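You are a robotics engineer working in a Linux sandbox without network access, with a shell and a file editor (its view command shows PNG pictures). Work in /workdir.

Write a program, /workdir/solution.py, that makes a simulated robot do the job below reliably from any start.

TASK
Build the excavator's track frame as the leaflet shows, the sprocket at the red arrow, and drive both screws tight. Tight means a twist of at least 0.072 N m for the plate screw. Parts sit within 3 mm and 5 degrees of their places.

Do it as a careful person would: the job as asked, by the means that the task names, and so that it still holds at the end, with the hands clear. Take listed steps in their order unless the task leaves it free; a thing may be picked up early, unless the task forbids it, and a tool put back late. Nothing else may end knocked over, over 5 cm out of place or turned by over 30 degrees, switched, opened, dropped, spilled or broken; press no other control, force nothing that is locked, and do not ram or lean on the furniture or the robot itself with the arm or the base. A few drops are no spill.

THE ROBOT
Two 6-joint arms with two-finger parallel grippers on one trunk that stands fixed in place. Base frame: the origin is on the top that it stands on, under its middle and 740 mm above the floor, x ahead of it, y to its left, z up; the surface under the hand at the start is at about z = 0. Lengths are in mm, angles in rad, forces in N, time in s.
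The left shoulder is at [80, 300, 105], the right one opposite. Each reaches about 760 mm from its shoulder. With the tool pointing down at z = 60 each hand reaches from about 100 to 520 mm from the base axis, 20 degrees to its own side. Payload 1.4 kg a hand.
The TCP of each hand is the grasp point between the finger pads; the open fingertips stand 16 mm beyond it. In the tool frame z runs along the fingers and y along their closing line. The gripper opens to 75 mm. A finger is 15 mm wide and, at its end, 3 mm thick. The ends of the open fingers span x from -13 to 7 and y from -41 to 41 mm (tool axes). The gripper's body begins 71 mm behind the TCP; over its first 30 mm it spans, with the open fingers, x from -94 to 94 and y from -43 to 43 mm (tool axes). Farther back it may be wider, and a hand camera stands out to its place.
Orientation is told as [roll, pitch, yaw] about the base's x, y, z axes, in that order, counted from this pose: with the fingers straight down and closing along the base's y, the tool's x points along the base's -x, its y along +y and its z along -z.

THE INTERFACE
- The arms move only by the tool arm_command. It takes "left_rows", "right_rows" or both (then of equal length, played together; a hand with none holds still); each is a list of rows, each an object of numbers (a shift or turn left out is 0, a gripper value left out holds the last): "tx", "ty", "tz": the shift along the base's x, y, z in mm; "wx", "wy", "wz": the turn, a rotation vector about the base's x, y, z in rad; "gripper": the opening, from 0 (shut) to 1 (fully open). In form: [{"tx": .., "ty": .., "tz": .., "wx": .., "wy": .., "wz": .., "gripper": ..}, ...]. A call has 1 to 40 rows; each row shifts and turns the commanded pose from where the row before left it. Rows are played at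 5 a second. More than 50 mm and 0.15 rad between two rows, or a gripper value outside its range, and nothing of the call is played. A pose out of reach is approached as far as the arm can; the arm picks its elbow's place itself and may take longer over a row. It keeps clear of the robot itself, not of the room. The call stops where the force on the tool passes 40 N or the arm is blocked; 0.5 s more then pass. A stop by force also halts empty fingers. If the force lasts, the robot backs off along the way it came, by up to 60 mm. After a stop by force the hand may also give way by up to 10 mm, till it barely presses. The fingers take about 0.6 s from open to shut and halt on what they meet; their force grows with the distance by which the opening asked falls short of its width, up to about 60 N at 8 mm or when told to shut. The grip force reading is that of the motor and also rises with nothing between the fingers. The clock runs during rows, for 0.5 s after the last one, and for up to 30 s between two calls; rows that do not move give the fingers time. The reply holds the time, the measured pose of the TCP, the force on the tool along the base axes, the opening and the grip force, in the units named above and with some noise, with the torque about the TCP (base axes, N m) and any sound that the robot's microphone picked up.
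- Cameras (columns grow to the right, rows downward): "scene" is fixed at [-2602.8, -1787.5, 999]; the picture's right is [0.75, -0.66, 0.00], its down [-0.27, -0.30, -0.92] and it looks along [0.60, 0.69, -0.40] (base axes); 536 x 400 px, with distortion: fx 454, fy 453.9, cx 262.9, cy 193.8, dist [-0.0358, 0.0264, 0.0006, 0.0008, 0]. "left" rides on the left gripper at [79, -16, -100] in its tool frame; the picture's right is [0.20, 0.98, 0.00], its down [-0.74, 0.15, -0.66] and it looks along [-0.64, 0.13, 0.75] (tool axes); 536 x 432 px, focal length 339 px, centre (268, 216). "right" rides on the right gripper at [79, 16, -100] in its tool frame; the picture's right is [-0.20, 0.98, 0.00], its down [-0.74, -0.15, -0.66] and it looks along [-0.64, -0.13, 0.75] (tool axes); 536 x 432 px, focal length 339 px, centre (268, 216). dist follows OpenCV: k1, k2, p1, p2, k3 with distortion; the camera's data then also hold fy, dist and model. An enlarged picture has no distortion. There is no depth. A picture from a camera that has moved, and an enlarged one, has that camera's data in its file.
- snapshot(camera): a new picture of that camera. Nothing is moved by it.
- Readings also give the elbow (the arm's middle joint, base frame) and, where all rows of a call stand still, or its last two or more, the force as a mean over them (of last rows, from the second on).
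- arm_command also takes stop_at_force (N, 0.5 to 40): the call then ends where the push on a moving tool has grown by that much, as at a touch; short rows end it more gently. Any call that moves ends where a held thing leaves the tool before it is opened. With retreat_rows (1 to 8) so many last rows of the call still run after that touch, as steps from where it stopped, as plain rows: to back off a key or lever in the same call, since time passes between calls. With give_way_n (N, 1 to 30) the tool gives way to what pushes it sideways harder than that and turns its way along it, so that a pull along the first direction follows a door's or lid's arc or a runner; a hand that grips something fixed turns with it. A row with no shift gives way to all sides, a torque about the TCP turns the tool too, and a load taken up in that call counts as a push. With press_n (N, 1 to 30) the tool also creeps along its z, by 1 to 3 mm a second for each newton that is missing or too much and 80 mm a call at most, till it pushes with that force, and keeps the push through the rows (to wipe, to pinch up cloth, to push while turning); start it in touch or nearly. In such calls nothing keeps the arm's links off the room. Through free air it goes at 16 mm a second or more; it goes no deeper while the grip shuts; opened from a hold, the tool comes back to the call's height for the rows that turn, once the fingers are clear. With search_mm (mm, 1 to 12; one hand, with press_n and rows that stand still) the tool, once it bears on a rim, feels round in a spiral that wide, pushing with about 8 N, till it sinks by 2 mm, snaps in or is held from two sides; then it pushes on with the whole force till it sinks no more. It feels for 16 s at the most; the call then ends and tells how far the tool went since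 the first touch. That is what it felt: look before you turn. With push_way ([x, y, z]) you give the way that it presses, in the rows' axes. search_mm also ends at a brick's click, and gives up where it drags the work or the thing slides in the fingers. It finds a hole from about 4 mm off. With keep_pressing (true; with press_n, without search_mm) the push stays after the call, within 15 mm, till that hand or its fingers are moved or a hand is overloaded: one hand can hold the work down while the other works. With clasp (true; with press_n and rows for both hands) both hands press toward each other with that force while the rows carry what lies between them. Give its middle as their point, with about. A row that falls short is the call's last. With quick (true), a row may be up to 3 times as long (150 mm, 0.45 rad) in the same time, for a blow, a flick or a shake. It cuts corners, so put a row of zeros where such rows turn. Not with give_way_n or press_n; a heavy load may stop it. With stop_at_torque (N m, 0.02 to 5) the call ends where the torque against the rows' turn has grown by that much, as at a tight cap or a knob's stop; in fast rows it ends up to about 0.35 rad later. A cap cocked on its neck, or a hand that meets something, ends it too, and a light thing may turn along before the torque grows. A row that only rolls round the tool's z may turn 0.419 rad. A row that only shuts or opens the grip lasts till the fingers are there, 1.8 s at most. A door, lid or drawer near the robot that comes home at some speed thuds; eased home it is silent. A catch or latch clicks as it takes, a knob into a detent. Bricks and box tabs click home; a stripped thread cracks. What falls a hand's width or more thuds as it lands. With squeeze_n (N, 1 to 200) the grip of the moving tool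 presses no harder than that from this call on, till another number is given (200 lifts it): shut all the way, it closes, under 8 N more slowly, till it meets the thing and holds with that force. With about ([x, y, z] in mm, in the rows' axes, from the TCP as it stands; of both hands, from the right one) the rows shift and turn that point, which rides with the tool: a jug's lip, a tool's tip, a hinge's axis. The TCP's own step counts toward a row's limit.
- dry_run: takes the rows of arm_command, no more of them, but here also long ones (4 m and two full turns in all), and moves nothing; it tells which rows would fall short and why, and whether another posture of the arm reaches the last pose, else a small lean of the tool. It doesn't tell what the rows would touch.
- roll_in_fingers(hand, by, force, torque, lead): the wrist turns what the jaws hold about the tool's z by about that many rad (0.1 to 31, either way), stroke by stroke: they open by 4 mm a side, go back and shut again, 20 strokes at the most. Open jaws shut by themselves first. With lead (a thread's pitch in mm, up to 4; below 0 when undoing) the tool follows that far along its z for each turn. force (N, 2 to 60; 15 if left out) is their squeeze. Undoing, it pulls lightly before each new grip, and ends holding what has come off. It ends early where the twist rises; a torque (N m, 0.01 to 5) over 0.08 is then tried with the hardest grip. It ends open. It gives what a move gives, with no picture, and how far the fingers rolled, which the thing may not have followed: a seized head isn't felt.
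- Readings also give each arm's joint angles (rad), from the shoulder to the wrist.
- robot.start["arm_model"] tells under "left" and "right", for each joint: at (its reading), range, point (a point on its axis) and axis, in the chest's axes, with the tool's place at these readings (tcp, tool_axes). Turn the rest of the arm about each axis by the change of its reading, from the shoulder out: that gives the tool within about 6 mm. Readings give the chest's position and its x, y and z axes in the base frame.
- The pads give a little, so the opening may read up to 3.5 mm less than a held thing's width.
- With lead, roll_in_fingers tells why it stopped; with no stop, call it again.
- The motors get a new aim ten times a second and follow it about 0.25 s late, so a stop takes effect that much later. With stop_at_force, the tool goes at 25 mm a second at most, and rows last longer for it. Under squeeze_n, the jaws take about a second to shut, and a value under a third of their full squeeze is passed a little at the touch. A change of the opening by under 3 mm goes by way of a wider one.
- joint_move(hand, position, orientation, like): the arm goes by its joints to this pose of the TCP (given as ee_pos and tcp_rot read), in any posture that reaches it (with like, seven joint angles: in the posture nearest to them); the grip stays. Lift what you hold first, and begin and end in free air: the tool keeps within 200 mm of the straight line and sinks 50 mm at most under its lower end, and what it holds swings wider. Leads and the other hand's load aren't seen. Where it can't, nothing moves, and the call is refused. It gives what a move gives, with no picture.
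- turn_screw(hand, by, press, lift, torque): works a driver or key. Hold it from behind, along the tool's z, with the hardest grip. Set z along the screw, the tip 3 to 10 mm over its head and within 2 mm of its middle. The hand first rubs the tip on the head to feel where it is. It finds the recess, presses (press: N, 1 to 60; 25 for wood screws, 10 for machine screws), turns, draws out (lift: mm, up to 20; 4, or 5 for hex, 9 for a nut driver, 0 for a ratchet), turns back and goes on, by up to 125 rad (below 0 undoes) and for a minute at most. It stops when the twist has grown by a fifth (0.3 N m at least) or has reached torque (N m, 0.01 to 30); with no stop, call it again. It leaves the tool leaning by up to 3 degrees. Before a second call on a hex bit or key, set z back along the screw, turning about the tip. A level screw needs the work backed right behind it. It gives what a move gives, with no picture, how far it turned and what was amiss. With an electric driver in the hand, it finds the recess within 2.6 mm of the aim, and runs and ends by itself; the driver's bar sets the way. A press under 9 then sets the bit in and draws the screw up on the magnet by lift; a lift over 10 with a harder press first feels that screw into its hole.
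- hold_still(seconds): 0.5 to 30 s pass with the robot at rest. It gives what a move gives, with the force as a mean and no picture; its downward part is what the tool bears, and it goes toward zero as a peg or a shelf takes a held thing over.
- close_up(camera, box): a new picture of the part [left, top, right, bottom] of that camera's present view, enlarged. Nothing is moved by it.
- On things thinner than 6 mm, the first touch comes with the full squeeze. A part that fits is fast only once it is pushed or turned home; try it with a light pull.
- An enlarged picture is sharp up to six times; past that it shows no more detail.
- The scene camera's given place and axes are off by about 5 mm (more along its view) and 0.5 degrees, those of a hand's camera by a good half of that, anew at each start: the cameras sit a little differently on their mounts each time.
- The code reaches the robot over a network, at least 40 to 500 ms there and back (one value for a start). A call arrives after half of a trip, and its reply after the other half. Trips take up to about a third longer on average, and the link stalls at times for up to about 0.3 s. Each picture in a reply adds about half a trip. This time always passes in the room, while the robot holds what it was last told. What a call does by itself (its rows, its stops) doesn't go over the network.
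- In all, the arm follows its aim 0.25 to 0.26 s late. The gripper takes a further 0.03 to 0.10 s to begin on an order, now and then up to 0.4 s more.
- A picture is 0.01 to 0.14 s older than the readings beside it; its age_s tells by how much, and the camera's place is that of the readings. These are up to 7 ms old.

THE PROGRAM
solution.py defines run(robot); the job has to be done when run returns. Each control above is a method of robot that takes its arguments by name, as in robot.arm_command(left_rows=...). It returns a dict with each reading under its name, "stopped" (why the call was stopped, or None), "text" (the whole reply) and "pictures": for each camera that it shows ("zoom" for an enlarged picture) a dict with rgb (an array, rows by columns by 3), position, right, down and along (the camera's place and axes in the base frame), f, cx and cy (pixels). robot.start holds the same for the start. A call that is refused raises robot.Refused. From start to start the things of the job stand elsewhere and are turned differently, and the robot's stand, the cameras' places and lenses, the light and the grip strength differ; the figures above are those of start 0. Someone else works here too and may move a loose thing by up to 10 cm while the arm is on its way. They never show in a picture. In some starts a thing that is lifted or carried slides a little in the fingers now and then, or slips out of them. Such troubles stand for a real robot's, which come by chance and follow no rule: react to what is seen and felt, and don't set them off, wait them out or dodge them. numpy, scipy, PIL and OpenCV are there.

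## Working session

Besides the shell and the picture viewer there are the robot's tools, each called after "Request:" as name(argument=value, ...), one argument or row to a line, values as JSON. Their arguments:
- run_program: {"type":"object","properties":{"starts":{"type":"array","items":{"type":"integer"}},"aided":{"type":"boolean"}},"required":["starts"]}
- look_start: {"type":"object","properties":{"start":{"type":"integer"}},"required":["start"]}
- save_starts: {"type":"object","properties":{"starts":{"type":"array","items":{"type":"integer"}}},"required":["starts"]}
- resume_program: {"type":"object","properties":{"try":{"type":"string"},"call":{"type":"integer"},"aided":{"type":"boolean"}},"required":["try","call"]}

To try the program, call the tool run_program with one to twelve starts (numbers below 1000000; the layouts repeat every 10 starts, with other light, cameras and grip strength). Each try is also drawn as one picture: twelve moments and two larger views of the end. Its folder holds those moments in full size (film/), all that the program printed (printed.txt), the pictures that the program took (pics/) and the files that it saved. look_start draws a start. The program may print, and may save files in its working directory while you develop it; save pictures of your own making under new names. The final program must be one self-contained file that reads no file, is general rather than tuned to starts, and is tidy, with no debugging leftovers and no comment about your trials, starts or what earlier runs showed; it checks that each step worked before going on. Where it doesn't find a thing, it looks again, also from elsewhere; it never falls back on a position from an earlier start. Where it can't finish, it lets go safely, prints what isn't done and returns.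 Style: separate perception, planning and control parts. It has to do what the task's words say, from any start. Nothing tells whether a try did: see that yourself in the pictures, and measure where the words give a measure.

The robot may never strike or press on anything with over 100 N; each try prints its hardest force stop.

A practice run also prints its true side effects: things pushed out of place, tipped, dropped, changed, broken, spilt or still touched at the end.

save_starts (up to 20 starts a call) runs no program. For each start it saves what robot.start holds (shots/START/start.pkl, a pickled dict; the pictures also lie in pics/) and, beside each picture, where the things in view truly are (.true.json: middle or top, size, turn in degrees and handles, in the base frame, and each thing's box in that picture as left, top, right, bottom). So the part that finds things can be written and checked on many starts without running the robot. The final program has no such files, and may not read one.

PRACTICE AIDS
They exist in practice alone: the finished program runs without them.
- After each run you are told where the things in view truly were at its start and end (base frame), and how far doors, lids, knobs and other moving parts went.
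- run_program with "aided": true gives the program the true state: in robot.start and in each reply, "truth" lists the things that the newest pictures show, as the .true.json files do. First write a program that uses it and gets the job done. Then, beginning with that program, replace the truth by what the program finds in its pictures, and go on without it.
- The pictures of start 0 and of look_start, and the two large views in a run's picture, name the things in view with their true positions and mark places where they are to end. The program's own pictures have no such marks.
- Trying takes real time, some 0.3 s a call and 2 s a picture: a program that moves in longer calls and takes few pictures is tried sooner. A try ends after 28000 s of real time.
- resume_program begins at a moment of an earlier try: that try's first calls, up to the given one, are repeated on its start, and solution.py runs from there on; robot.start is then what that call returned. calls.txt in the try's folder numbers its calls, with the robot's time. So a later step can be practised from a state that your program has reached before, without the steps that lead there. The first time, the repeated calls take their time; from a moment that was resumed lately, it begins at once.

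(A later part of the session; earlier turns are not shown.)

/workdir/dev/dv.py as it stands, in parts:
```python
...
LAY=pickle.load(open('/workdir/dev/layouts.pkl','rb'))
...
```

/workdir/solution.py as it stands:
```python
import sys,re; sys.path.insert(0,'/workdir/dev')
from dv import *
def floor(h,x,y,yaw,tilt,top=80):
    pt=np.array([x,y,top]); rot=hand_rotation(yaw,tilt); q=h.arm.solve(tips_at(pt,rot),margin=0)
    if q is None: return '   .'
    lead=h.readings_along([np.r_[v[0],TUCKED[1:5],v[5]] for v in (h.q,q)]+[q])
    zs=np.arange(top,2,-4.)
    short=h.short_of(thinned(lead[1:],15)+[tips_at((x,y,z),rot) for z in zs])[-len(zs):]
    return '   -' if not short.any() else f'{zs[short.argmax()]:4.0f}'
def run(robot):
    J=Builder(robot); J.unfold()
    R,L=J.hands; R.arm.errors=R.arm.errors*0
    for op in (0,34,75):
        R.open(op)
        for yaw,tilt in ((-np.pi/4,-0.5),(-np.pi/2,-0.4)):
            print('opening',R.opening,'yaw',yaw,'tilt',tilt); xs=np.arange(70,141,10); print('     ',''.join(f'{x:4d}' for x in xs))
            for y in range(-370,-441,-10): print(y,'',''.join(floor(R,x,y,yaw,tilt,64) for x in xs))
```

```bash
cd /workdir; cat src/i_job.py
```

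```text
from h_bench import *
# ======================================================================================================
# Control: picking parts up and getting them to where they belong
# ======================================================================================================


def poised(load, tool, foot, axis=UP):
    """The pose close to that of the tool in which the load stands along the axis with its foot at that point."""
    return upright(tool @ load.pose, foot, axis) @ inverse(load.pose)


@dataclass
class Route:
    """A hand's transfer of a part: to its place or, as a relay, to a spot on the way there."""
    hand: Hand
    thing: Thing
    transfer: Transfer
    merit: float
    relay: bool = False


class Handler(Scout):
    """Picks loose parts up, sets them down and hands them on from arm to arm."""

    def __init__(self, robot):
        super().__init__(robot)
        self.hand, self.grasp, self.last_place = self.hands[0], None, None

    def approach(self, hand, grasp):
        self.hand, self.grasp = hand, grasp
        self.travel(hand, grasp.postures[0], grasp.opening)

    def pick(self, hand, thing, grasp):
        shape, tool = thing.shape, grasp.tool
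        self.last_place = thing.middle
        self.approach(hand, grasp)
        self.bench.loose.remove(thing)
        for height, reach, within in ((45, 20, 3.0), (6, 4, 0.5)):
            hand.go(raised_to(tool, thing.hull[:, 2].max() + height), 12, within)
            view = hand.look(thing.middle, 2 * (max(shape.radius, 12 * thing.lies) + reach) + 25)
            fit = fit_lying([view], shape, thing.pose, reach, np.radians(np.arange(-24, 25, 6)) if thing.lies else shape.turns)
            if not fit.good:
                raise Setback(f"the {shape.name} isn't where it was seen")
            swing = turn(UP * (top_heading(fit.pose) - top_heading(thing.pose)) * thing.lies)
            thing.pose = fit.pose if thing.lies else upright(fit.pose, fit.pose[:3, 3])
            tool = grip_pose(thing, swing @ tool[:3, :3])
        if hand.lower(tool) > 3:
            raise Setback(f"something is in the way at the {shape.name}")
        held = inverse(hand.tool) @ thing.pose
        held[1, 3] = 0
        hand.grip(30)
        hand.load = Thing(shape, held)
        if not hand.holds:
            raise Setback(f"the fingers missed the {shape.name}")
        hand.rise()

    def measure_load(self, hand, others=(), keep_depth=False):
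        """Measures how the part sits between the fingers; returns the picture."""
        shape = hand.load.shape
        view = hand.look(apply(hand.carried, UP * shape.height / 3), 2 * shape.radius + 34)
        fit = fit_held(view, shape, hand.carried, others)
        if not fit.good:
            raise Setback(f"the {shape.name} isn't seen between the fingers")
        seen = at_distance(fit.pose, view.eye, norm(hand.carried[:3, 3] - view.eye)) if keep_depth else fit.pose
        hand.load.pose = inverse(view.tool) @ seen
        return view

    def set_down(self, hand, grasp):
        """Sets the load on the table at that grasp; it then has to be found anew."""
        def aim(height):
            return shifted(grasp.tool, (height - apply(grasp.tool @ load.pose, load.shape.hull)[:, 2].min()) * UP)

        load = hand.load
        self.approach(hand, grasp)
        hand.go(aim(8), 10, 1.0)
        hand.lower(aim(-0.5), lean=3.0)
        self.last_place = hand.carried[:3, 3]
        hand.open(pick_opening(load.shape))
        hand.rise(stride=6)

    def spots(self, near):
        """Free places on the table where a part can be left for either arm, the handiest first."""
        spots = self.bench.free_spots(38)
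        reach = [np.abs(np.linalg.norm(spots - hand.arm.base, axis=1) - 330) for hand in self.ready]
        return spots[np.argsort(np.max(reach, axis=0) + 0.1 * np.linalg.norm(spots - near, axis=1))][:90:3]

    def put_aside(self, hand):
        """Stands the load on a free place."""
        for spot in self.spots(hand.carried[:3, 3]):
            if put := plan_put(hand.arm, hand.load, spot, self.columns(hand), hand.load.shape.safe_lean):
                return self.set_down(hand, put)
        raise Setback(f"there is no place to leave the {hand.load.shape.name}")

    def transfer(self, hand, thing, foot, lean=0.0):
        if hand.arm.radius(thing.middle) > REACH:
            return None
        self.make_ready(hand, pick_opening(thing.shape))
        return plan_transfer(hand.arm, thing, foot, self.columns(hand, thing.middle), self.columns(hand, foot), lean)

    def direct_route(self, things, foot):
        """The best route that brings one of these parts straight to that point, or None."""
        best = None
        for hand in self.ready:
            if not (best and best.merit > FAIR_MERIT):
                transfers = [(thing, self.transfer(hand, thing, foot)) for thing in things]
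                best = best_of([best] + [Route(hand, thing, way, way.merit) for thing, way in transfers if way])
        return best

    def relay_route(self, things, foot):
        """The best route that first leaves one of these parts where it is taken on from more easily, or None."""
        self.park()
        best, spots = None, self.spots(foot)
        onward = ((spot, self.direct_route([Thing(things[0].shape, pose(spot))], foot)) for spot in spots[:12])
        for spot, route in itertools.islice(((spot, route) for spot, route in onward if route), 4):
            for hand, thing in itertools.product(self.ready, things):
                if way := self.transfer(hand, thing, spot, thing.shape.safe_lean * thing.lies):
                    best = best_of([best, Route(hand, thing, way, rating(way.merit, route.merit) - RELAY_COST, relay=True)])
            if best and best.merit > FAIR_MERIT - RELAY_COST:
                break
        for spot, hand, thing in itertools.product(spots[:8], self.ready, things):
            if thing.lies and not best and (way := plan_turning(hand.arm, thing, spot, self.columns(hand, thing.middle))):
                best = Route(hand, thing, way, way.merit - RELAY_COST, relay=True)
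        return best

    def route(self, things, foot):
        """The best route for one of these parts, or None; the second arm is called in where the first has no fair one."""
        best = self.direct_route(things, foot)
        if not (best and best.merit > FAIR_MERIT):
            best = best_of([best, self.relay_route(things, foot)])
        if not (best and best.merit > FAIR_MERIT - RELAY_COST) and len(self.ready) < len(self.hands):
            self.prepare(self.hands[1])
            return self.route(things, foot)
        return best

    def fetch(self, shape, foot):
        """Gets a part of that shape into a hand, over that point; returns the hand and the grasp that sets it there."""
        bench = self.bench
        for _ in range(6):
            if load := self.hand.load:
                put = load.shape is shape and plan_put(self.hand.arm, load, foot, self.columns(self.hand, foot))
                if put:
                    self.approach(self.hand, put)
                    return self.hand, put
                self.put_aside(self.hand)
            self.take_stock(self.last_place)
            things = [thing for thing in bench.loose if thing.shape is shape]
            if not things:
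                bench.mistaken.clear()
                raise Setback(f"no {shape.name} is to be seen")
            if route := self.route(things, foot):
                self.pick(route.hand, route.thing, route.transfer.pick)
                if route.relay:
                    self.set_down(route.hand, route.transfer.put)
            else:
                bench.mistaken += [thing.hull for thing in things]
                bench.loose = [thing for thing in bench.loose if thing not in things]
        raise Setback(f"no {shape.name} can be brought to its place")


# ======================================================================================================
# The job
# ======================================================================================================

ATTEMPTS = 6


class Builder(Handler):
    """Takes the leaflet's steps in their order."""

    def steps(self):
        """Each step as its name and the function that takes it."""
        yield "finding the frame and the parts", self.survey
        for number, seat in enumerate(SEATS, 1):
            yield f"fitting part {number} ({seat.shape.name})", partial(self.mount, seat)
        yield "laying the side plate on", self.lay_plate
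        for number, post in enumerate(POSTS, 1):
            yield f"setting screw {number}", partial(self.set_screw, post)
        for number, post in enumerate(POSTS, 1):
            yield f"driving screw {number}", partial(self.drive_screw, post)
        yield "trying screw 1 once more", partial(self.drive_screw, POSTS[0])

    def build(self):
        """Takes all steps; returns the names of those that aren't done."""
        steps = list(self.steps())
        while steps and self.persist(*steps[0]):
            steps.pop(0)
        self.withdraw()
        return [name for name, _ in steps]

    def persist(self, name, step):
        for attempt in range(ATTEMPTS):
            try:
                if attempt:
                    self.recover()
                step()
                self.grasp = None
                return True
            except Setback as setback:
                print(f"Setback in {name}: {setback}")
        return False

    def free_hands(self):
        """Opens fingers that are down and hold nothing, and lifts both hands."""
        for hand in self.hands:
            hand.rest()
            if not hand.holds and apply(hand.tool, FINGERTIP)[2] < TRAVEL_LEVEL - 10:
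                hand.open(min(hand.opening + 6, FULL_OPENING))
            hand.load = hand.load if hand.holds else None
            hand.rise(stride=5)

    def recover(self):
        """Gets clear after a setback, and looks where the frame and the plate are now."""
        bench = self.bench
        if self.grasp:
            self.hand.arm.failed.append(self.grasp.postures[-1])
        self.grasp = None
        if self.hand.load:
            self.last_place = self.hand.carried[:3, 3]
            if self.hand.load.shape is PLATE:
                bench.plate = Thing(PLATE, levelled(self.hand.carried, REST_LEVEL))
        self.free_hands()
        if self.hand.load and self.hand.load.shape is PLATE:
            bench.plate = None
        if self.hand in self.ready:
            for sheet in bench.sheets[bench.plate_on:]:
                self.find_again(self.hand, sheet)

    def withdraw(self):
        """Leaves what a hand still holds on the table, and parks both arms."""
        with suppress(Setback):
            self.free_hands()
            if self.hand.load and self.hand.load.shape is PLATE:
                self.lay_plate_down(self.hand, self.bench.rest)
            elif self.hand.load:
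                self.put_aside(self.hand)
        with suppress(Setback):
            self.park()

    def survey(self):
        if not self.ready:
            self.unfold()
        for hand in self.hands:
            if len(self.bench.sheets) < 2 or not self.ready:
                self.prepare(hand)
        if len(self.bench.sheets) < 2:
            raise Setback("the frame or the side plate isn't to be seen")
        self.take_stock()

    def measure(self, hand, sheet, close=None):
        """Measures the frame or the plate under the hand, in a wide picture and a close one from the same place."""
        others = [(hand.load.shape, hand.carried)] if hand.load else []
        views = [hand.look()] + [close] * bool(close)
        fit = fit_lying(views, sheet.shape, sheet.pose, 10, np.radians(np.arange(-4.5, 5, 1.5)), others)
        if not fit.good:
            raise Setback(f"the {sheet.shape.name} isn't where it was")
        sheet.pose = fit.pose
        if self.bench.plate_on:
            self.bench.frame.pose = levelled(fit.pose, 0.0)

    def mount(self, seat):
        """Slides a part down its pin."""
        def aim(level):
            return poised(hand.load, put.tool, apply(frame.pose, (*seat.at, level)), frame.pose[:3, 2])

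        bench, frame, shape = self.bench, self.bench.frame, seat.shape
        if seat in bench.filled:
            return self.check_seat(self.hand, seat)
        frame.pose = levelled(frame.pose, 0.0)
        hand, put = self.fetch(shape, apply(frame.pose, (*seat.at, seat.level)))
        hand.go(aim(seat.pin_top + 14), 8, 1.5)
        self.measure(hand, frame, self.measure_load(hand))
        hand.go(aim(seat.pin_top + 3), 8, 0.6)
        for _ in range(5):
            hand.go(aim(seat.entry + 3), 4, 0.5)
            self.measure(hand, frame, self.measure_load(hand))
            hand.settle(aim(seat.entry + 2))
            if hand.lower(aim(seat.entry - 5), 1.5, within=0.7) < 1:
                break
        else:
            raise Setback(f"the {shape.name} doesn't go over its pin")
        hand.lower(aim(seat.level + 0.5), 5.0)
        hand.open(release_opening(shape))
        bench.fill(seat)
        hand.rise(55, 8)
        self.check_seat(hand, seat)

    def check_seat(self, hand, seat):
        """Looks whether a part is down on its seat; one that isn't counts as loose again."""
        bench, place = self.bench, self.bench.frame.pose @ seat.pose
        others = [(other.shape, bench.frame.pose @ other.pose) for other in bench.filled if other.at != seat.at]
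        view = hand.look(apply(place, UP * 14), 2 * seat.shape.radius + 50)
        fit = fit_on_pin(view, seat.shape, place, (0, 4, 8, 13, 18, 23), others)
        hand.rise()
        if fit.good and fit.pose[2, 3] - place[2, 3] < 2.5:
            return
        bench.empty(seat)
        self.last_place = place[:3, 3]
        if fit.good:
            bench.loose.append(Thing(seat.shape, fit.pose))
        raise Setback(f"the {seat.shape.name} isn't down on its seat")

    def lift_plate(self):
        bench, plate = self.bench, self.bench.plate
        seat = levelled(bench.frame.pose, POST_TOP)
        for hand in self.hands:
            if hand not in self.ready:
                self.prepare(hand)
            self.make_ready(hand, PLATE_OPENING)
            hold = plan_plate_hold(hand.arm, plate.pose, seat, self.columns(hand, plate=False))
            if hold is not None:
                break
        else:
            raise Setback("no arm can both lift the side plate and lay it on")
        self.hand = hand
        self.travel(hand, above(hand.arm, plate.pose @ hold), PLATE_OPENING)
        for height in (28, 10):
            hand.go(shifted(plate.pose @ hold, (height + 2) * UP), 10, 0.6)
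            self.measure(hand, plate)
        if hand.lower(plate.pose @ hold) > 2.5:
            raise Setback("something is in the way at the side plate")
        held = inverse(hand.tool) @ plate.pose
        hand.grip(60)
        hand.load = Thing(PLATE, held)
        if not hand.holds:
            raise Setback("the fingers missed the side plate")
        bench.plate, bench.rest = None, plate.pose if bench.rest is None else bench.rest
        hand.rise(stride=6)

    def lay_plate_down(self, hand, place):
        tool = place @ inverse(hand.load.pose)
        self.travel(hand, above(hand.arm, tool))
        hand.go(shifted(tool, 10 * UP), 8, 1.0)
        hand.lower(tool)
        hand.open(PLATE_OPENING)
        self.bench.plate = Thing(PLATE, place)
        hand.rise()

    def lay_plate(self):
        """Lays the side plate over all pins, arrow over arrow."""
        def aim(level, aside=0.0):
            return frame.pose @ pose((0, aside, level)) @ inverse(hand.load.pose)

        def roomy(aside):
            grasp = judge_grasp(hand.arm, aim(48, aside), PLATE_WIDTH, columns, 50)
            return (grasp and keeps_clear(hand.arm, grasp.postures)
                    and clearance(arm_balls(hand.arm, grasp.postures[1], PLATE_WIDTH, load_balls(PLATE, hand.load.pose)), columns) > 6)

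        bench, frame = self.bench, self.bench.frame
        if not self.hand.load:
            self.lift_plate()
        hand, columns = self.hand, self.columns(self.hand)
        frame.pose = levelled(frame.pose, 0.0)
        sides = [next(filter(roomy, (75 * side, 60 * side, 45 * side)), None) for side in (-1, 1)]
        sides = list(filter(None, sides)) or [0.0]
        self.travel(hand, above(hand.arm, aim(48, sides[0])))
        for _ in range(3):
            hand.rise(48)
            seen = []
            for aside in sides:
                hand.line(aim(48, aside), 15)
                hand.rest()
                self.measure_plate_in_hand(hand)
                self.measure(hand, frame)
                seen.append(frame.pose)
            frame.pose = nudged(seen[0], difference(seen[-1], seen[0]) / 2)
            hand.line(aim(44), 10)
            for _ in range(3):
                hand.go(aim(AXLE_TOP + 3), 4, 0.4)
                if hand.lower(aim(POST_TOP), 1.5, within=0.7) < 2:
                    return self.release_plate(hand)
        raise Setback("the side plate doesn't go over the pins")

    def measure_plate_in_hand(self, hand):
        view = hand.look()
        guess = search(view, PLATE, hand.carried, 12, np.radians(np.arange(-4, 5)))[0]
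        fit = refine([view], PLATE, guess, [3] * 3 + [0.04] * 3)
        if not fit.good:
            raise Setback("the side plate isn't seen between the fingers")
        hand.load.pose = inverse(view.tool) @ fit.pose

    def release_plate(self, hand):
        bench = self.bench
        bench.plate = Thing(PLATE, hand.carried)
        hand.open(PLATE_OPENING)
        hand.rise(stride=8)
        self.measure(hand, bench.plate)
        off = difference(bench.plate.pose, bench.frame.pose @ pose(POST_TOP * UP))
        if off[2] > 3.5 or norm(off[:2]) > 3:
            raise Setback("the side plate isn't down on the posts")
        bench.plate_on = True

    def set_screw(self, post):
        """Sets a screw through the plate into its post."""
        def aim(height, aside=0.0):
            return poised(hand.load, put.tool, apply(plate.pose, (post[0], post[1] + aside, PLATE_THICKNESS + height)))

        def height_of(point):
            return apply(inverse(plate.pose), point)[2] - PLATE_THICKNESS

        bench, plate = self.bench, self.bench.plate
        hand, put = self.fetch(SCREW, apply(plate.pose, (*post, -2)))
        hand.go(aim(8, -6), 8, 1.0)
        self.measure(hand, plate, self.measure_load(hand))
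        hand.line(aim(3, -6), 8)
        if not hand.touch_down(12):
            raise Setback("the screw doesn't meet the plate")
        view = self.measure_load(hand)
        self.measure(hand, plate, view)
        foot = hand.carried[:3, 3]
        distance = norm(foot - view.eye) * height_of(view.eye) / (height_of(view.eye) - height_of(foot))
        hand.load.pose = inverse(hand.tool) @ at_distance(hand.carried, view.eye, distance)
        for _ in range(10):
            hand.play([-2.5 * SINK])
            hand.line(aim(2.5), 3)
            self.measure(hand, plate, self.measure_load(hand, keep_depth=True))
            hand.settle(aim(1.5), 0.5)
            hand.play([SINK * (height_of(hand.carried[:3, 3]) + 2.5) / 4] * 4)
            hand.play([SINK])
            if height_of(hand.carried[:3, 3]) < -1.5:
                hand.lower(aim(SCREW_TRAVEL - SCREW_LENGTH), 2.0, 3.0)
                self.measure_load(hand, [(PLATE, plate.pose)], keep_depth=True)
                if height_of(hand.carried[:3, 3]) < -3:
                    break
                hand.play([-2.5 * SINK] * 2)
        else:
            raise Setback("the screw doesn't go into its hole")
        hand.open(SCREW_OPENING)
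        hand.line(shifted(hand.tool, 6 * UP), 3)
        gap = self.gap_under_head(hand, post, (SCREW_TRAVEL, 7, 9))
        hand.rise()
        if gap is None:
            self.last_place = apply(plate.pose, (*post, 0))
            raise Setback("the screw doesn't stand in its hole")
        bench.screwed[post] = gap

    def gap_under_head(self, hand, post, guesses):
        """Measures the plate and how high a screw's head stands over it; None where the screw isn't seen."""
        plate = self.bench.plate
        close = hand.look(apply(plate.pose, (*post, PLATE_THICKNESS + guesses[0])), 40)
        self.measure(hand, plate, close)
        home = plate.pose @ pose((*post, PLATE_THICKNESS - SCREW_LENGTH))
        fit = fit_on_pin(close, SCREW, home, guesses, [(PLATE, plate.pose)])
        return float(fit.pose[2, 3] - home[2, 3]) if fit.good else None

    def drive_screw(self, post):
        """Turns a screw in with the fingertips, stroke by stroke, until twice in a row its twist stops the hand."""
        def over_post(height):
            return apply(plate.pose, (*post, PLATE_THICKNESS + height))

        def grip_height():
            return max(bench.screwed[post] - 0.5, 1.0)

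        bench, plate = self.bench, self.bench.plate
        for hand in self.ready:
            self.make_ready(hand, SCREW_OPENING)
            first, last = plan_stroke(hand.arm, over_post(1), self.columns(hand, over_post(1)))
            if first - last > 0.5:
                break
        else:
            raise Setback("no hand has room to turn the screw")
        self.hand, rotation, stops = hand, hand_rotation(first), 0
        self.travel(hand, above(hand.arm, tips_at(over_post(0), rotation)), SCREW_OPENING)
        hand.go(tips_at(over_post(14), rotation), 10, 1.5)
        self.measure(hand, plate)
        for _ in range(int(60 / (first - last)) + 6):
            hand.go(tips_at(over_post(grip_height() + 1), rotation), 3, 1.5)
            gap = self.gap_under_head(hand, post, [bench.screwed[post]])
            bench.screwed[post] = bench.screwed[post] if gap is None else gap
            if stops >= 2 and bench.screwed[post] < 1:
                return hand.rise()
            hand.settle(tips_at(over_post(grip_height()), rotation), 0.7)
            hand.grip(20)
            if hand.opening < 5:
                raise Setback("the fingers missed the screw's head")
            stopped = hand.twirl(over_post(grip_height()), first, last, 0.05 if stops else 0.14, stop_at_torque=0.1)
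            stops = stops + 1 if stopped else 0
            reached = first - 1.6 + wrap(hand_yaw(hand.tool) - first + 1.6)
            bench.screwed[post] = max(0.0, bench.screwed[post] - SCREW_PITCH * (first - reached) / (2 * np.pi))
            hand.open(SCREW_OPENING)
            hand.play([-1.5 * SINK])
            hand.twirl(over_post(grip_height() + 1.5), reached, first)
        raise Setback("the screw doesn't get tight")


def run(robot):
    undone = Builder(robot).build()
    print("Not done: " + "; ".join(undone) + "." if undone else "The track frame is built and both screws are tight.")
```

```bash
cd /workdir; cat dev/dv.py; cat dev/t_carve.py; cat dev/sh.py; ls runs | tail -30
```

```text
import sys; sys.path[:0]=['/workdir/src','/workdir/dev']
import built
from built import *
import pickle,time
np.set_printoptions(suppress=True,precision=2,linewidth=200)
LOG=[]; TRACE=[]
_view_of=Hand.view_of
def _vo(self,picture):
    v=_view_of(self,picture); LOG.append(dict(tag=sys._getframe(2).f_code.co_name,side=self.side,rgb=cv2.imencode('.png',v.rgb)[1],f=v.f,centre=v.centre,read_tool=v.reading,q=self.q.copy(),opening=v.opening,errors=self.arm.errors.copy(),mount=self.arm.mount,truth=getattr(self.robot,'truth',None),t=getattr(self,'time',0),load=self.load and (self.load.shape.name,self.load.pose.copy()))); print(f'[{len(LOG)-1}]',end=''); return v
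Hand.view_of=_vo
_take=Hand.take
def take(self,reply):
    extra=[l for l in reply['text'].split('\n') if not l.startswith(('left_','right_','chest','time')) and 'joints allow' not in l and 'stops so far' not in l and 'of its own' not in l and l!='taken']
    if extra or reply['stopped']: print('  !',self.side,reply['time'],reply['stopped'],extra)
    self.time=reply['time']; self.F=np.array(reply[self.side+'_contact_force']); self.G=reply[self.side+'_grasp_force']
    return _take(self,reply)
Hand.take=take
class Spy:
    def __init__(s,robot): s._r=robot; s.start=robot.start; s.Refused=robot.Refused; s.truth=robot.start.get('truth'); s.n=0
    def __getattr__(s,k):
        f=getattr(s._r,k)
        def g(**kw):
            o=f(**kw); s.n+=1
            if o.get('truth'): s.truth=o['truth']
            return o
        return g
_play=Hand.play
def play(self,steps,opening=None,**o):
    a=self.tool
    try: return _play(self,steps,opening,**o)
    finally: TRACE.append(dict(by=sys._getframe(1).f_code.co_name,side=self.side,t=self.time,n=getattr(self.robot,'n',0),pic=len(LOG),cmd=np.sum(steps,0),did=difference(self.tool,a),tip=apply(self.tool,FINGERTIP),pt=apply(self.tool,self.point),F=self.F,G=self.G,tw=self.twist,op=self.opening,q=self.q,tool=self.tool))
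Hand.play=play
def save(robot,**k): pickle.dump(dict(start=robot.start,pics=LOG,trace=TRACE,**k),open('log.pkl','wb'))
def true(robot,name,near=None):
    ts=[t for t in robot.truth if t['name']==name]
    if near is not None: ts.sort(key=lambda t:norm(np.array(t['centre'][:2])-near[:2]))
    return ts[0] if ts else None
def tpose(t): return flat_pose(t['centre'][0],t['centre'][1],np.radians(t['yaw']),t['foot_top_z'][0])
def rgb_of(p): return p['rgb'] if p['rgb'].ndim==3 else cv2.imdecode(p['rgb'],1)
def view_of(d,k,arm=None):
    p=d['pics'][k]
    if arm is None:
        arm=ArmModel(d['start'],p['side']); arm.mount=p['mount']; arm.errors=p['errors']
    cam=p['read_tool']@arm.given_mount
    return View(dict(rgb=rgb_of(p),f=p['f'],cx=p['centre'][0]+.5,cy=p['centre'][1]+.5,position=cam[:3,3],right=cam[:3,0],down=cam[:3,1],along=cam[:3,2]),arm,p['q'],p['opening'])
def tipped(start,side):
    arm=ArmModel(start,side); arm.mount=camera_mount(View(start['pictures'][side],arm,read_joints(start,side),75)); return arm
def loadrun(r):
    import glob
    return pickle.load(open(glob.glob(f'/workdir/runs/{r}*/log.pkl')[0],'rb'))
def overlay(v,things,k=1,others=()):
    im=cv2.resize(v.rgb,None,fx=k,fy=k,interpolation=cv2.INTER_CUBIC)
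    for (s,p),c in zip(things,itertools.cycle([(0,255,0),(255,0,255),(0,255,255),(255,60,0)])):
        for u in v.outline(s,p,others)[1]: cv2.circle(im,tuple(np.round((u+0.5)*k-0.5).astype(int)),0 if k<2 else 1,c,-1)
    return im
def true_columns(layout,skip=()):
    C=[(0,0,52,70),(0,0,25,900),(60,300,45,130),(60,-300,45,130)]
    for t in layout:
        if 'size' not in t or t['name'] in ('plate rest','track frame') or any(t is s for s in skip): continue
        T=tpose(t); a,b,h=t['size']; top=t['foot_top_z'][1]
        if a<60: C.append((*t['centre'][:2],a/2*(1.3 if 'electric' in t['name'] else 1),top)); continue
        for x in np.arange(-a/2+8,a/2,16):
            for y in np.arange(-b/2+8,b/2,16):
                p=apply(T,(x,y,0)); C.append((p[0],p[1],10,min(top,(y+b/2+8)*1.4) if 'leaflet' in t['name'] else top))
    return np.array(C,float)
LAY=pickle.load(open('/workdir/dev/layouts.pkl','rb'))
SH={s.name:s for s in PARTS}
NAMED={**SH,'PLATE':PLATE,'FRAME':FRAME,**{f'seat{i}':s for i,s in enumerate(SEATS)}}
class _P(pickle.Pickler):
    def persistent_id(s,o):
        if isinstance(o,Spy): return 'robot'
        for k,v in NAMED.items():
            if o is v: return k
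    def reducer_override(s,o):
        if isinstance(o,View): return _mkview,(o.__dict__.setdefault('_jpg',None) is None and o.__dict__.update(_jpg=cv2.imencode('.jpg',o.rgb,[1,93])[1]) or o._jpg,{k:v for k,v in o.__dict__.items() if k not in ('rgb','lab','edge_field','_jpg')})
        return NotImplemented
def _mkview(png,d):
    v=View.__new__(View); v.__dict__.update(d); v.rgb=cv2.imdecode(png,1); return v
def checkpoint(robot,J,name):
    with open(f'ck_{name}.pkl','wb') as f: _P(f).dump(J)
def restore(robot,path):
    class U(pickle.Unpickler):
        def persistent_load(s,k): return robot if k=='robot' else NAMED[k]
    return U(open('/workdir/runs/'+path,'rb')).load()

# ---- tracing
def fmt(p): return f"{np.round(p[:3,3],1)} lean {np.degrees(lean_of(p)):.1f} yaw {np.degrees(yaw_of(p)):.1f}"
def wrapf(name,show):
    f=getattr(built,name)
    def g(*a,**k):
        r=f(*a,**k); m=show(r,*a,**k)
        if m: print('   ',name,m)
        return r
    setattr(built,name,g)
def wrapm(cls,name,show,before=None):
    f=getattr(cls,name)
    def g(self,*a,**k):
        if before: print(before(self,*a,**k))
        r=f(self,*a,**k); m=show and show(r,self,*a,**k)
        if m: print('   ',name,m)
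        return r
    g.__name__=name; setattr(cls,name,g)
def show_route(r,*a):
    if not r: return 'none'
    t=r.transfer
    return f"{'RELAY' if r.relay else 'direct'} {r.merit:.0f} {r.hand.side} {r.thing.middle.round()} lies {r.thing.lies} pick q {t.pick.postures[1].round(2)} gap {t.pick.gap:.0f} merit {t.pick.merit:.0f}+{t.put.merit:.0f} tilt {np.pi-lean_of(t.pick.tool):.2f} put q {t.put.postures[1].round(2)} gap {t.put.gap:.0f} at {t.put.tool[:3,3].round()}"
def trace():
    sf=lambda r,shape: f"{shape.name} {fmt(r.pose)} share {r.share:.2f} n {r.count}"
    wrapf('fit_lying',lambda r,v,shape,*a,**k: sys._getframe(2).f_code.co_name!='fit_part' and sf(r,shape))
    wrapf('fit_held',lambda r,v,shape,g,*a,**k: f"{shape.name} moved {np.round(v.tool[:3,:3].T@(r.pose-g)[:3,3],1)} lean {np.degrees(lean_of(r.pose)):.1f} share {r.share:.2f} n {r.count}")
    wrapf('fit_on_pin',lambda r,v,shape,seat,*a,**k: f"{shape.name} off {np.round((r.pose-seat)[:3,3],1)} lean {np.degrees(lean_of(r.pose)):.1f} share {r.share:.2f} n {r.count}")
    wrapf('identify',lambda r,v,c,px,reach: f"{r.shape.name} {fmt(r.pose)}" if r else f"none at {v.on_level(px,10).round()}")
    wrapf('learn',lambda r,arm,s,u: f"{np.round(r,1)} {[fmt(t.pose) for t in u]} base {arm.errors[21:24].round(1)}")
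    wrapf('plan_stroke',lambda r,*a: f"{r[0]-r[1]:.2f}")
    wrapf('plan_plate_hold',lambda r,*a: 'none' if r is None else f"{r[:3,3].round()} {np.degrees(np.pi-lean_of(r)):.0f}")
    wrapm(Handler,'route',show_route)
    wrapm(Hand,'lower',lambda r,h,tool,*a,**k: f"left {r:.1f} miss {h.miss(tool).round(1)} F {h.push}")
    wrapm(Hand,'grip',lambda r,h,*a: sys._getframe(2).f_code.co_name!='drive_screw' and f"opening {h.opening}")
    wrapm(Hand,'twirl',lambda r,h,*a,**k: k and f"stop {r} twist {h.twist} opening {h.opening}")
    wrapm(Hand,"would_pass",lambda r,h,way: not r and f"no {len(way)} {np.round(way[-1],2).tolist()}")
    wrapm(Scout,'prepare',None,lambda s,h: f'  prepare {h.side}')
    wrapm(Scout,'find_again',lambda r,s,h,sheet: fmt(sheet.pose))
class Enough(Exception): pass
def develop(robot,resume=None,step=0,stop=None,strokes=None):
    robot=Spy(robot); t0=time.time(); trace()
    J=restore(robot,f'{resume}/ck_{step}.pkl') if resume else Builder(robot)
    steps=list(J.steps())[:stop]; persist=Builder.persist; k=STEP; k[0]=step
    def p(self,name,f):
        checkpoint(robot,self,k[0]); print(f"== {k[0]} {name} call {robot.n} sim {max(getattr(h,'time',0) for h in self.hands)} real {time.time()-t0:.0f}"); k[0]+=1
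        cnt[0]=0; sys.stdout.flush()
        try: return persist(self,name,f)
        except Enough: self.hand.rise(); return True
    cnt=[0]; tw=Hand.twirl
    def twirl(self,*a,**kw):
        r=tw(self,*a,**kw); cnt[0]+=not kw
        if strokes and cnt[0]>=strokes: raise Enough()
        return r
    Hand.twirl=twirl
    Builder.persist=p; Builder.steps=lambda self: steps[step:]
    try: undone=J.build()
    finally: save(robot)
    print('UNDONE',undone,'sim',max(h.time for h in J.hands),'real',round(time.time()-t0))
def layout_of(robot):
    t=[t for t in robot.start['truth'] if t['name'] in('track frame','side plate')]
    for k in range(10):
        if all(any(u['name']==v['name'] and norm(np.subtract(u['centre'],v['centre']))<3 for u in LAY[k] if 'centre' in u) for v in t): return k
def let_fall(h,why):
    print('  INJECTED DROP',why,h.load.shape.name,h.carried[:3,3].round())
    h.play([STILL],min(75,h.opening+16)); h.play([STILL],0); raise Setback('the held thing left the tool')
def inject(rise=(),over=()):
    """test faults: lets the load fall in these steps, at the top of the lift or over its place"""
    rise,over=list(rise),list(over); r0=Hand.rise; m0=Handler.measure_load
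    def r(self,*a,**k):
        r0(self,*a,**k)
        if self.load and STEP[0]-1 in rise and sys._getframe(1).f_code.co_name in('pick','lift_plate'): rise.remove(STEP[0]-1); let_fall(self,'rise')
    def m(self,hand,*a,**k):
        if STEP[0]-1 in over: over.remove(STEP[0]-1); let_fall(hand,'over')
        return m0(self,hand,*a,**k)
    Hand.rise=r; Handler.measure_load=m
STEP=[0]
from dv import *
def remake(run,upto=None):
    d=loadrun(run); J=restore(None,f'{run}/ck_1.pkl')
    M=TableMap(); n=0
    last=max(k for k,p in enumerate(d['pics']) if p['tag']=='overlook' and k<(upto or 75))
    for k,p in enumerate(d['pics'][:last+1]):
        if p['tag']!='overlook': continue
        h=[h for h in J.hands if h.side==p['side']][0]
        if h not in J.colours: continue
        v=view_of(d,k,h.arm); o=[x for x in J.hands if x is not h][0]
        M.add(Overview(v,J.colours[h],robot_hulls([(h.arm,p['q']),(o.arm,PARKED)]))); n+=1
    return J,M,n
if __name__=='__main__':
  ims=[]
  for run in sys.argv[1:]:
    t0=time.time(); J,M,n=remake(run); C=M.clutter(J.bench.accounted); print(run,n,time.time()-t0)
    im=np.zeros((700,500,3),np.uint8)
    px=lambda p:(int((p[0]+150)/2),int((700-p[1])/2))
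    for x,y,r,top in C: cv2.circle(im,px((x,y)),3,[int(c) for c in cv2.applyColorMap(np.uint8([[min(top,255)]]),cv2.COLORMAP_JET)[0,0]],-1)
    L=LAY[int(run.split('start')[1])%10]
    for t in L:
        if 'size' in t:
            a,b,h=t['size']; P=apply(tpose(t),[(-a/2,-b/2,0),(a/2,-b/2,0),(a/2,b/2,0),(-a/2,b/2,0)])
            cv2.polylines(im,[np.array([px(p) for p in P])],True,(255,255,255),1)
            if 'driver' in t['name'] or 'box' in t['name'] or 'tool block' in t['name']:
                q=apply(inverse(tpose(t)),np.c_[C[:,:2],np.zeros(len(C))]); ins=(np.abs(q[:,0])<a/2-3)&(np.abs(q[:,1])<b/2-3)
                print('  ',t['name'],t['foot_top_z'][1],np.sort(C[ins,3])[[0,-1]] if ins.any() else None)
    ims.append(im)
  cv2.imwrite('/tmp/a.png',np.hstack(ims))
import sys
from dv import *; from mont import mont
d=loadrun(sys.argv[1]); a=sys.argv[2] if len(sys.argv)>2 else ':'
n=len(d['pics']); ks=[]
for part in a.split(','):
    if ':' in part: ks+=list(range(n))[slice(*[int(x) if x else None for x in part.split(':')])]
    elif part.lstrip('-').isdigit(): ks.append(int(part)%n)
    else: ks+=[k for k in range(n) if d['pics'][k]['tag'].startswith(part)]
cols=int(sys.argv[3]) if len(sys.argv)>3 else 4; sc=float(sys.argv[4]) if len(sys.argv)>4 else 0.7
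mont([cv2.resize(rgb_of(d['pics'][k]),(536,432),interpolation=cv2.INTER_AREA) for k in ks],'/tmp/a.png',cols,sc,[f"{k} {d['pics'][k]['tag']}" for k in ks])
030_start5
031_start11
031_start12
031_start20
032_start13
032_start14
032_start15
032_start16
032_start17
032_start18
032_start19
033_start15
034_start15
035_start19
036_start13
036_start14
036_start15
036_start17
036_start19
037_start15
038_start10
038_start11
038_start15
038_start16
038_start18
038_start19
039_start5
040_start15
040_start19
041_start15
```

```bash
cd /workdir/dev; cat > /tmp/l.py <<'E'
from dv import *
for k in (5,9):
    print('layout',k)
    for t in LAY[k]:
        if 'centre' in t: print('  ',t['name'],np.round(t['centre']),t.get('yaw'),t.get('size'))
E
PYTHONPATH=/workdir/dev python /tmp/l.py; ls ../shots/5 ../shots/5/pics; ls ../runs/038_start15 ../runs/038_start19 ../runs/041_start15
```

```text
../shots/5:
pics
start.pkl

../shots/5/pics:
000_left.json
000_left.png
000_left.true.json
000_right.json
000_right.png
000_right.true.json
000_scene.json
000_scene.png
000_scene.true.json
../runs/038_start15:
calls.txt
ck_0.pkl
ck_1.pkl
ck_2.pkl
ck_3.pkl
ck_4.pkl
ck_5.pkl
ck_6.pkl
ck_7.pkl
ck_8.pkl
film
film.png
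log.pkl
pics
printed.txt
solution.py

../runs/038_start19:
calls.txt
ck_0.pkl
ck_1.pkl
ck_2.pkl
ck_3.pkl
ck_4.pkl
ck_5.pkl
ck_6.pkl
ck_7.pkl
ck_8.pkl
film
film.png
log.pkl
pics
printed.txt
solution.py

../runs/041_start15:
calls.txt
film
film.png
pics
printed.txt
solution.pyTraceback (most recent call last):
  File "/tmp/l.py", line 1, in <module>
    from dv import *
  File "/workdir/dev/dv.py", line 2, in <module>
    import built
  File "/workdir/dev/built.py", line 12, in <module>
    import cv2
ModuleNotFoundError: No module named 'cv2'
```

```bash
cd /workdir/dev; echo $PYTHONPATH; which python; cp /tmp/l.py t_l.py; python t_l.py
```

```text
/bin/python
layout 5
   track frame [  35. -124.   18.] 175.0 [268.0, 56.0, 36.0]
   side plate [265. -63.  16.] -93.0 [268.0, 56.0, 4.0]
   plate screw [ 348. -279.    8.] 124.0 [9.0, 9.0, 16.0]
   plate screw [ 355. -380.    8.] 179.0 [9.0, 9.0, 16.0]
   track frame leaflet [ 499. -153.  133.] -96.0 [420.0, 193.0, 265.0]
   screw block [ 280. -295.   10.] -90.0 [80.0, 44.0, 19.0]
   box of shims [558. 247.  25.] -88.0 [104.0, 70.0, 50.0]
   box of track bolts [550. 383.  29.] -89.0 [112.0, 70.0, 58.0]
   electric cross screwdriver [ 207. -445.  159.] -65.0 [42.0, 42.0, 134.0]
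   tool block [ 225. -482.   35.] -65.0 [190.0, 70.0, 70.0]
   cross screwdriver [ 243. -520.  101.] -65.0 [32.0, 28.0, 190.0]
   axle bush [-64.  56.  12.] 50.0 [19.0, 19.0, 23.0]
   axle bush [ 69. 132.  12.] -142.0 [19.0, 19.0, 23.0]
   idler wheel [ 158. -281.   10.] 49.0 [53.0, 53.0, 20.0]
   carrier roller [179. -49.  12.] -147.0 [16.0, 16.0, 23.0]
   carrier roller [ 197. -101.   12.] -174.0 [16.0, 16.0, 23.0]
   plate rest [265. -63.   7.] -93.0 [120.0, 40.0, 14.0]
   drive sprocket [132.  27.  10.] 165.0 [58.0, 58.0, 20.0]
   track roller [316. 129.  12.] 151.0 [24.0, 24.0, 23.0]
   track roller [189. 206.  12.] -93.0 [24.0, 24.0, 23.0]
   track roller [ 100. -455.   12.] 114.0 [24.0, 24.0, 23.0]
   track roller [ 111. -393.   12.] -113.0 [24.0, 24.0, 23.0]
   way bar (green end pushed in: it drives in; red: o [ 202. -447.  108.] None None
layout 9
   track frame [ 272. -118.   18.] 125.0 [268.0, 56.0, 36.0]
   idler wheel [ 240. -368.   10.] 5.0 [53.0, 53.0, 20.0]
   track roller [ 381. -311.   12.] 87.0 [24.0, 24.0, 23.0]
   carrier roller [ 526. -351.   12.] -80.0 [16.0, 16.0, 23.0]
   side plate [371.   8.  16.] -47.0 [268.0, 56.0, 4.0]
   plate screw [ 539. -103.    8.] 75.0 [9.0, 9.0, 16.0]
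   box of shims [326. 393.  25.] -43.0 [104.0, 70.0, 50.0]
   screw block [ 513. -187.   10.] -45.0 [80.0, 44.0, 19.0]
   electric cross screwdriver [ 646. -293.  159.] -15.0 [42.0, 42.0, 134.0]
   box of track bolts [225. 483.  29.] -44.0 [112.0, 70.0, 58.0]
   electric cross screwdriver shaft [ 646. -293.   55.] None None
   tool block [ 687. -303.   35.] -15.0 [190.0, 70.0, 70.0]
   track frame leaflet [524.  92. 133.] -43.0 [420.0, 193.0, 265.0]
   cross screwdriver [ 727. -314.  101.] -15.0 [32.0, 28.0, 190.0]
   axle bush [275.   9.  12.] 159.0 [19.0, 19.0, 23.0]
   axle bush [ 140. -159.   12.] -46.0 [19.0, 19.0, 23.0]
   track roller [ 59. 174.  12.] 118.0 [24.0, 24.0, 23.0]
   track roller [ 313. -408.   12.] -117.0 [24.0, 24.0, 23.0]
   carrier roller [  34. -121.   12.] -59.0 [16.0, 16.0, 23.0]
   drive sprocket [117.  23.  10.] 7.0 [58.0, 58.0, 20.0]
   plate screw [ 617. -168.    8.] -123.0 [9.0, 9.0, 16.0]
   plate rest [371.   8.   7.] -47.0 [120.0, 40.0, 14.0]
   track roller [221. 159.  12.] 119.0 [24.0, 24.0, 23.0]
   way bar (green end pushed in: it drives in; red: o [ 645. -298.  108.] None None
```

View /workdir/runs/038_start15/film.png

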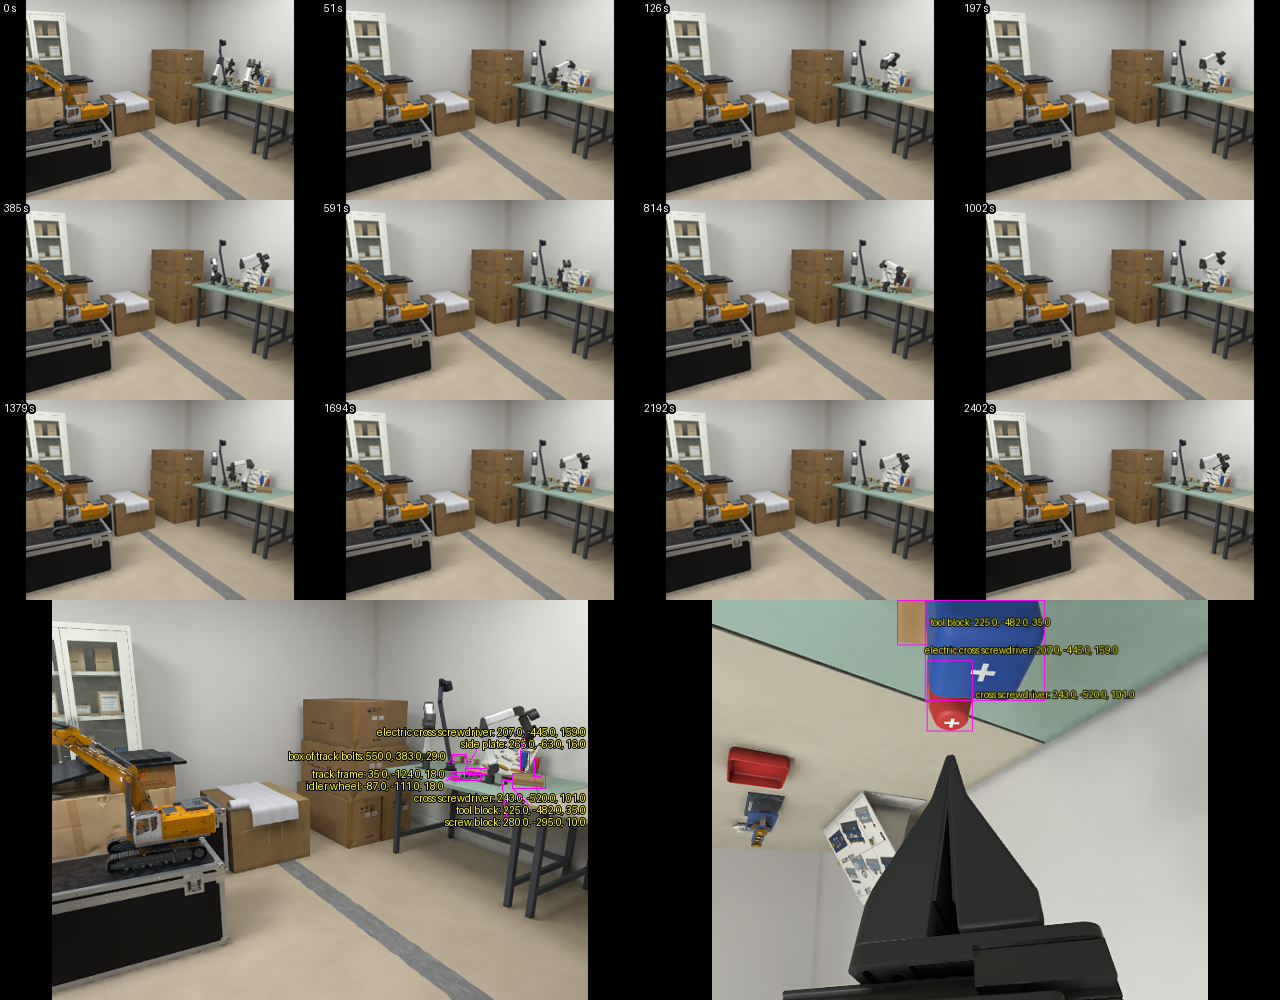

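```bash
cd /workdir/runs; sed -n '/== 8/,$p' 038_start19/printed.txt | cut -c1-330 | head -70; echo; cat 040_start19/printed.txt | cut -c1-250 | head -60; cat 040_start19/solution.py
```

```text
== 8 fitting part 8 (track roller) call 738 sim 626.3 real 773
  prepare left
[135][136][137][138][139][140]    learn [0.9 0.2 0.5 0.4 0.6 0.4] [] base [-8.2 -0.5  0. ]
[141][142][143][144][145]    learn [0.9 0.3 0.6 0.4 0.7 0.4 3.4 0.2 0.6 0.4 0.5] [] base [-8.4  0.   0.1]
[146][147][148][149][150]    learn [0.8 0.4 0.8 0.5 0.8 0.4 3.4 0.4 0.6 0.7 0.6 0.7 0.3 1.1 0.7 1.1] [] base [-8.2  0.6  0.1]
    route none
    route none
[151][152]    identify none at [206.  15.  10.]
[153]    identify none at [313. 103.  10.]
[154][155]    identify none at [ 598. -288.   10.]
[156]    identify none at [ 516. -193.   10.]
[157]    identify none at [ 604. -248.   10.]
[158]    identify none at [ 482. -158.   10.]
[159][160]    identify none at [319. 100.  10.]
[161]    identify none at [403.  19.  10.]
[162]    identify none at [361.  65.  10.]
[163]    identify none at [434. -15.  10.]
[164][165]    identify none at [ 475. -161.   10.]
[166][167][168][169]    identify none at [ 509. -184.   10.]
[170]    identify plate screw [195.6  18.2   2.2] lean 79.5 yaw -83.3
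[171]    identify none at [212.  14.  10.]
[172]    identify none at [313. 104.  10.]
[173]    identify none at [409.  15.  10.]
[174][175]    identify none at [333.  91.  10.]
[176]    identify none at [373.  51.  10.]
[177]    identify none at [420.  -0.  10.]
[178]    identify none at [399.  23.  10.]
[179][180]    identify none at [440. 312.  10.]
[181][182]    identify none at [258. 449.  10.]
[183]    identify none at [286. 472.  10.]
[184][185]    identify none at [275. 408.  10.]
[186]    identify none at [308. 451.  10.]
[187][188]    identify none at [166. 501.  10.]
[189][190][191]    identify none at [ -98. -276.   10.]
[192]    identify none at [-135. -231.   10.]
[193]    identify none at [-161. -198.   10.]
[194][195]    identify none at [ 514. -189.   10.]
[196]    identify none at [384. 123.  10.]
[197]    identify none at [ 482. -158.   10.]
[198][199]    identify none at [ 506. -182.   10.]
[200]    identify none at [ 535. -212.   10.]
[201][202]    identify none at [ 515. -192.   10.]
[203]    identify none at [ 494. -156.   10.]
[204]    identify none at [ 470. -180.   10.]
[205]    identify none at [ 520. -234.   10.]
[206]    identify none at [ 580. -315.   10.]
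[207][208][209]    identify none at [226.   6.  10.]
[210]    identify none at [359. -29.  10.]
[211]    identify none at [158. -14.  10.]
[212][213]    identify none at [ 720. -308.   10.]
[214]    identify none at [ 502. -179.   10.]
[215]    identify none at [ 533. -212.   10.]
[216]    identify none at [ 632. -247.   10.]
[217]    identify none at [ 678. -258.   10.]
[218]    identify none at [ 655. -331.   10.]
[219][220]    identify none at [601. -83.  10.]
[221]    identify none at [ 539. -206.   10.]
[222][223][224]    identify none at [ 435. -808.   10.]
[225]Setback in fitting part 8 (track roller): no track roller is to be seen
[226]    find_again [ 271.2 -118.1    0. ] lean 0.0 yaw 124.8
[227]    find_again [370.1   7.7  13.7] lean 0.2 yaw -47.2
[228][229]    identify track roller [ 58.2 173.8  -0.1] lean 0.2 yaw -0.0
[230]    identify none at [214.  14.  10.]
[231]    identify none at [313. 103.  10.]
    route RELAY -15 right [ 58. 174.  11.] lies False pick q [ 1.52  0.38  1.92  0.12  1.37 -0.25] gap 6 merit -30+10 tilt 0.75 put q [1.13 0.09 2.29 0.04 1.82 0.25] gap 18 at [244.  28.  22.]
[232]    fit_lying track roller [ 60.3 172.9  -0.1] lean 0.2 yaw -0.1 share 0.89 n 101
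  ! right 992.7 None ["right hand out of reach, approached as far as the arm can: row 3 (row 3: the arm would meet the robot's body; short by 11.0 mm and 0.0 rad)"]
Setback in fitting part 8 (track roller): the right arm is held back
[233]    find_again [ 271.7 -118.6    0. ] lean 0.0 yaw 124.8
[234]    find_again [370.7   7.4  13.6] lean 0.2 yaw -47.2

 0.15    0    0    0    0    0    0    0    0    0    0    0    0    0    0    0     .    .    .    .    .    .    .   0    0 
 0.00    0    0    0    0    0    0    0    0    0    0    0    0    0    0    0     .    .    .    .    .    .    .   0    0 
-0.15    0    0    0    0    0    0    0    6    0    0    0    0    0    0    0    0     .    .    .    .    .   0    0    0 
-0.30    0    0    0    0    0    0    6    1    0    0    0    0    0    0    0    0    0     .    .    .   0    0    0    0 
-0.45    0    0    0    0    0    0    1    1    0    0    0    0    0    0    0    0    0     .    .    .   0    0    0    0 
-0.60    0    0    0    0    0    0    0    6    0    0    0    0    0    0    0    0    0     .    .    .    .   0    0    0 
yaw   -180 -165 -150 -135 -120 -105  -90  -75  -60  -45  -30  -15    0   15   30   45   60   75   90  105  120  135  150  165 
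(0, -150) left hand would fall short: row 13 (row 13: the arm would meet the robot's body; short by 44.0 mm and 0.0 rad; no clear posture reaches the last pose from here)
(0, -135) left hand would fall short: row 12 (row 12: the arm would meet the robot's body; short by 44.0 mm and 0.0 rad; no clear posture reaches the last pose from here)
(0, -120) left hand would fall short: row 12 (row 12: the arm would meet the robot's body; short by 42.0 mm and 0.0 rad; no clear posture reaches the last pose from here; it does with the tool turned by [0.244, 0.07, 0.0] rad about the base axes)
(0, -105) left hand would fall short: row 10, 11 (row 10: the arm would meet the robot's body; short by 5.0 mm and 0.035 rad; no clear posture reaches the last pose from here; it does with the tool turned by [0.14, 0.506, 0.0] rad about the base axes
(0, -90) left hand would fall short: row 14 (row 14: the arm would meet the robot's body; short by 46.0 mm and 0.0 rad; no clear posture reaches the last pose from here; it does with the tool turned by [0.367, 0.367, 0.0] rad about the base axes)
(0, -75) left hand would fall short: row 13 (row 13: the arm would meet the robot's body; short by 9.0 mm and 0.0 rad; no clear posture reaches the last pose from here; it does with the tool turned by [0.244, 0.07, 0.0] rad about the base axes)
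(0, -60) left hand would fall short: row 12 (row 12: the arm would meet the robot's body; short by 42.0 mm and 0.0 rad; no clear posture reaches the last pose from here; it does with the tool turned by [0.227, 0.122, 0.0] rad about the base axes)
(0, -45) left hand would fall short: row 11 (row 11: the arm would meet the robot's body; short by 45.0 mm and 0.0 rad; no clear posture reaches the last pose from here)
import sys; sys.path.insert(0,'/workdir/dev')
from dv import *
def run(robot):
    k=layout_of(robot); robot=Spy(robot)
    J=Builder(robot); J.unfold()
    h=J.hands[k==9]; arm=h.arm
    pt=np.array([111,-393,14.]) if k==5 else np.array([59,174,14.])
    h.open(34)
    texts={}
    dr=robot._r.dry_run
    for tilt in (.15,0,-.15,-.3,-.45,-.6):
        s=''
        for sd in np.radians(np.arange(-180,180,15)):
            tool=tips_at(pt,hand_rotation(sd,tilt))
            q=arm.solve(tool)
            hi=None if q is None else arm.solve(raised_to(tool,60),q)
            if hi is None: s+='    .'; continue
            r=h.leeway(hi,q); s+=f'{r:4.0f} '
            if tilt in(-.3,0) and r==0 and len(texts)<8 and abs(wrap(sd-arm.azimuth(pt)))<1.2:
                rd=thinned(h.readings_along([np.r_[x[0],TUCKED[1:5],x[5]] for x in (h.q,hi)]+[hi])[1:],13)+[arm.forward(q)[0]]
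                texts[tilt,round(np.degrees(sd))]=dr(**{h.side+'_rows':as_rows(steps_between([h.read]+rd))})['text']
        print(f'{tilt:5.2f}',s)
    print('yaw  ',''.join(f'{a:4d} ' for a in np.arange(-180,180,15)))
    for k,t in texts.items(): print(k,t[:500])
```

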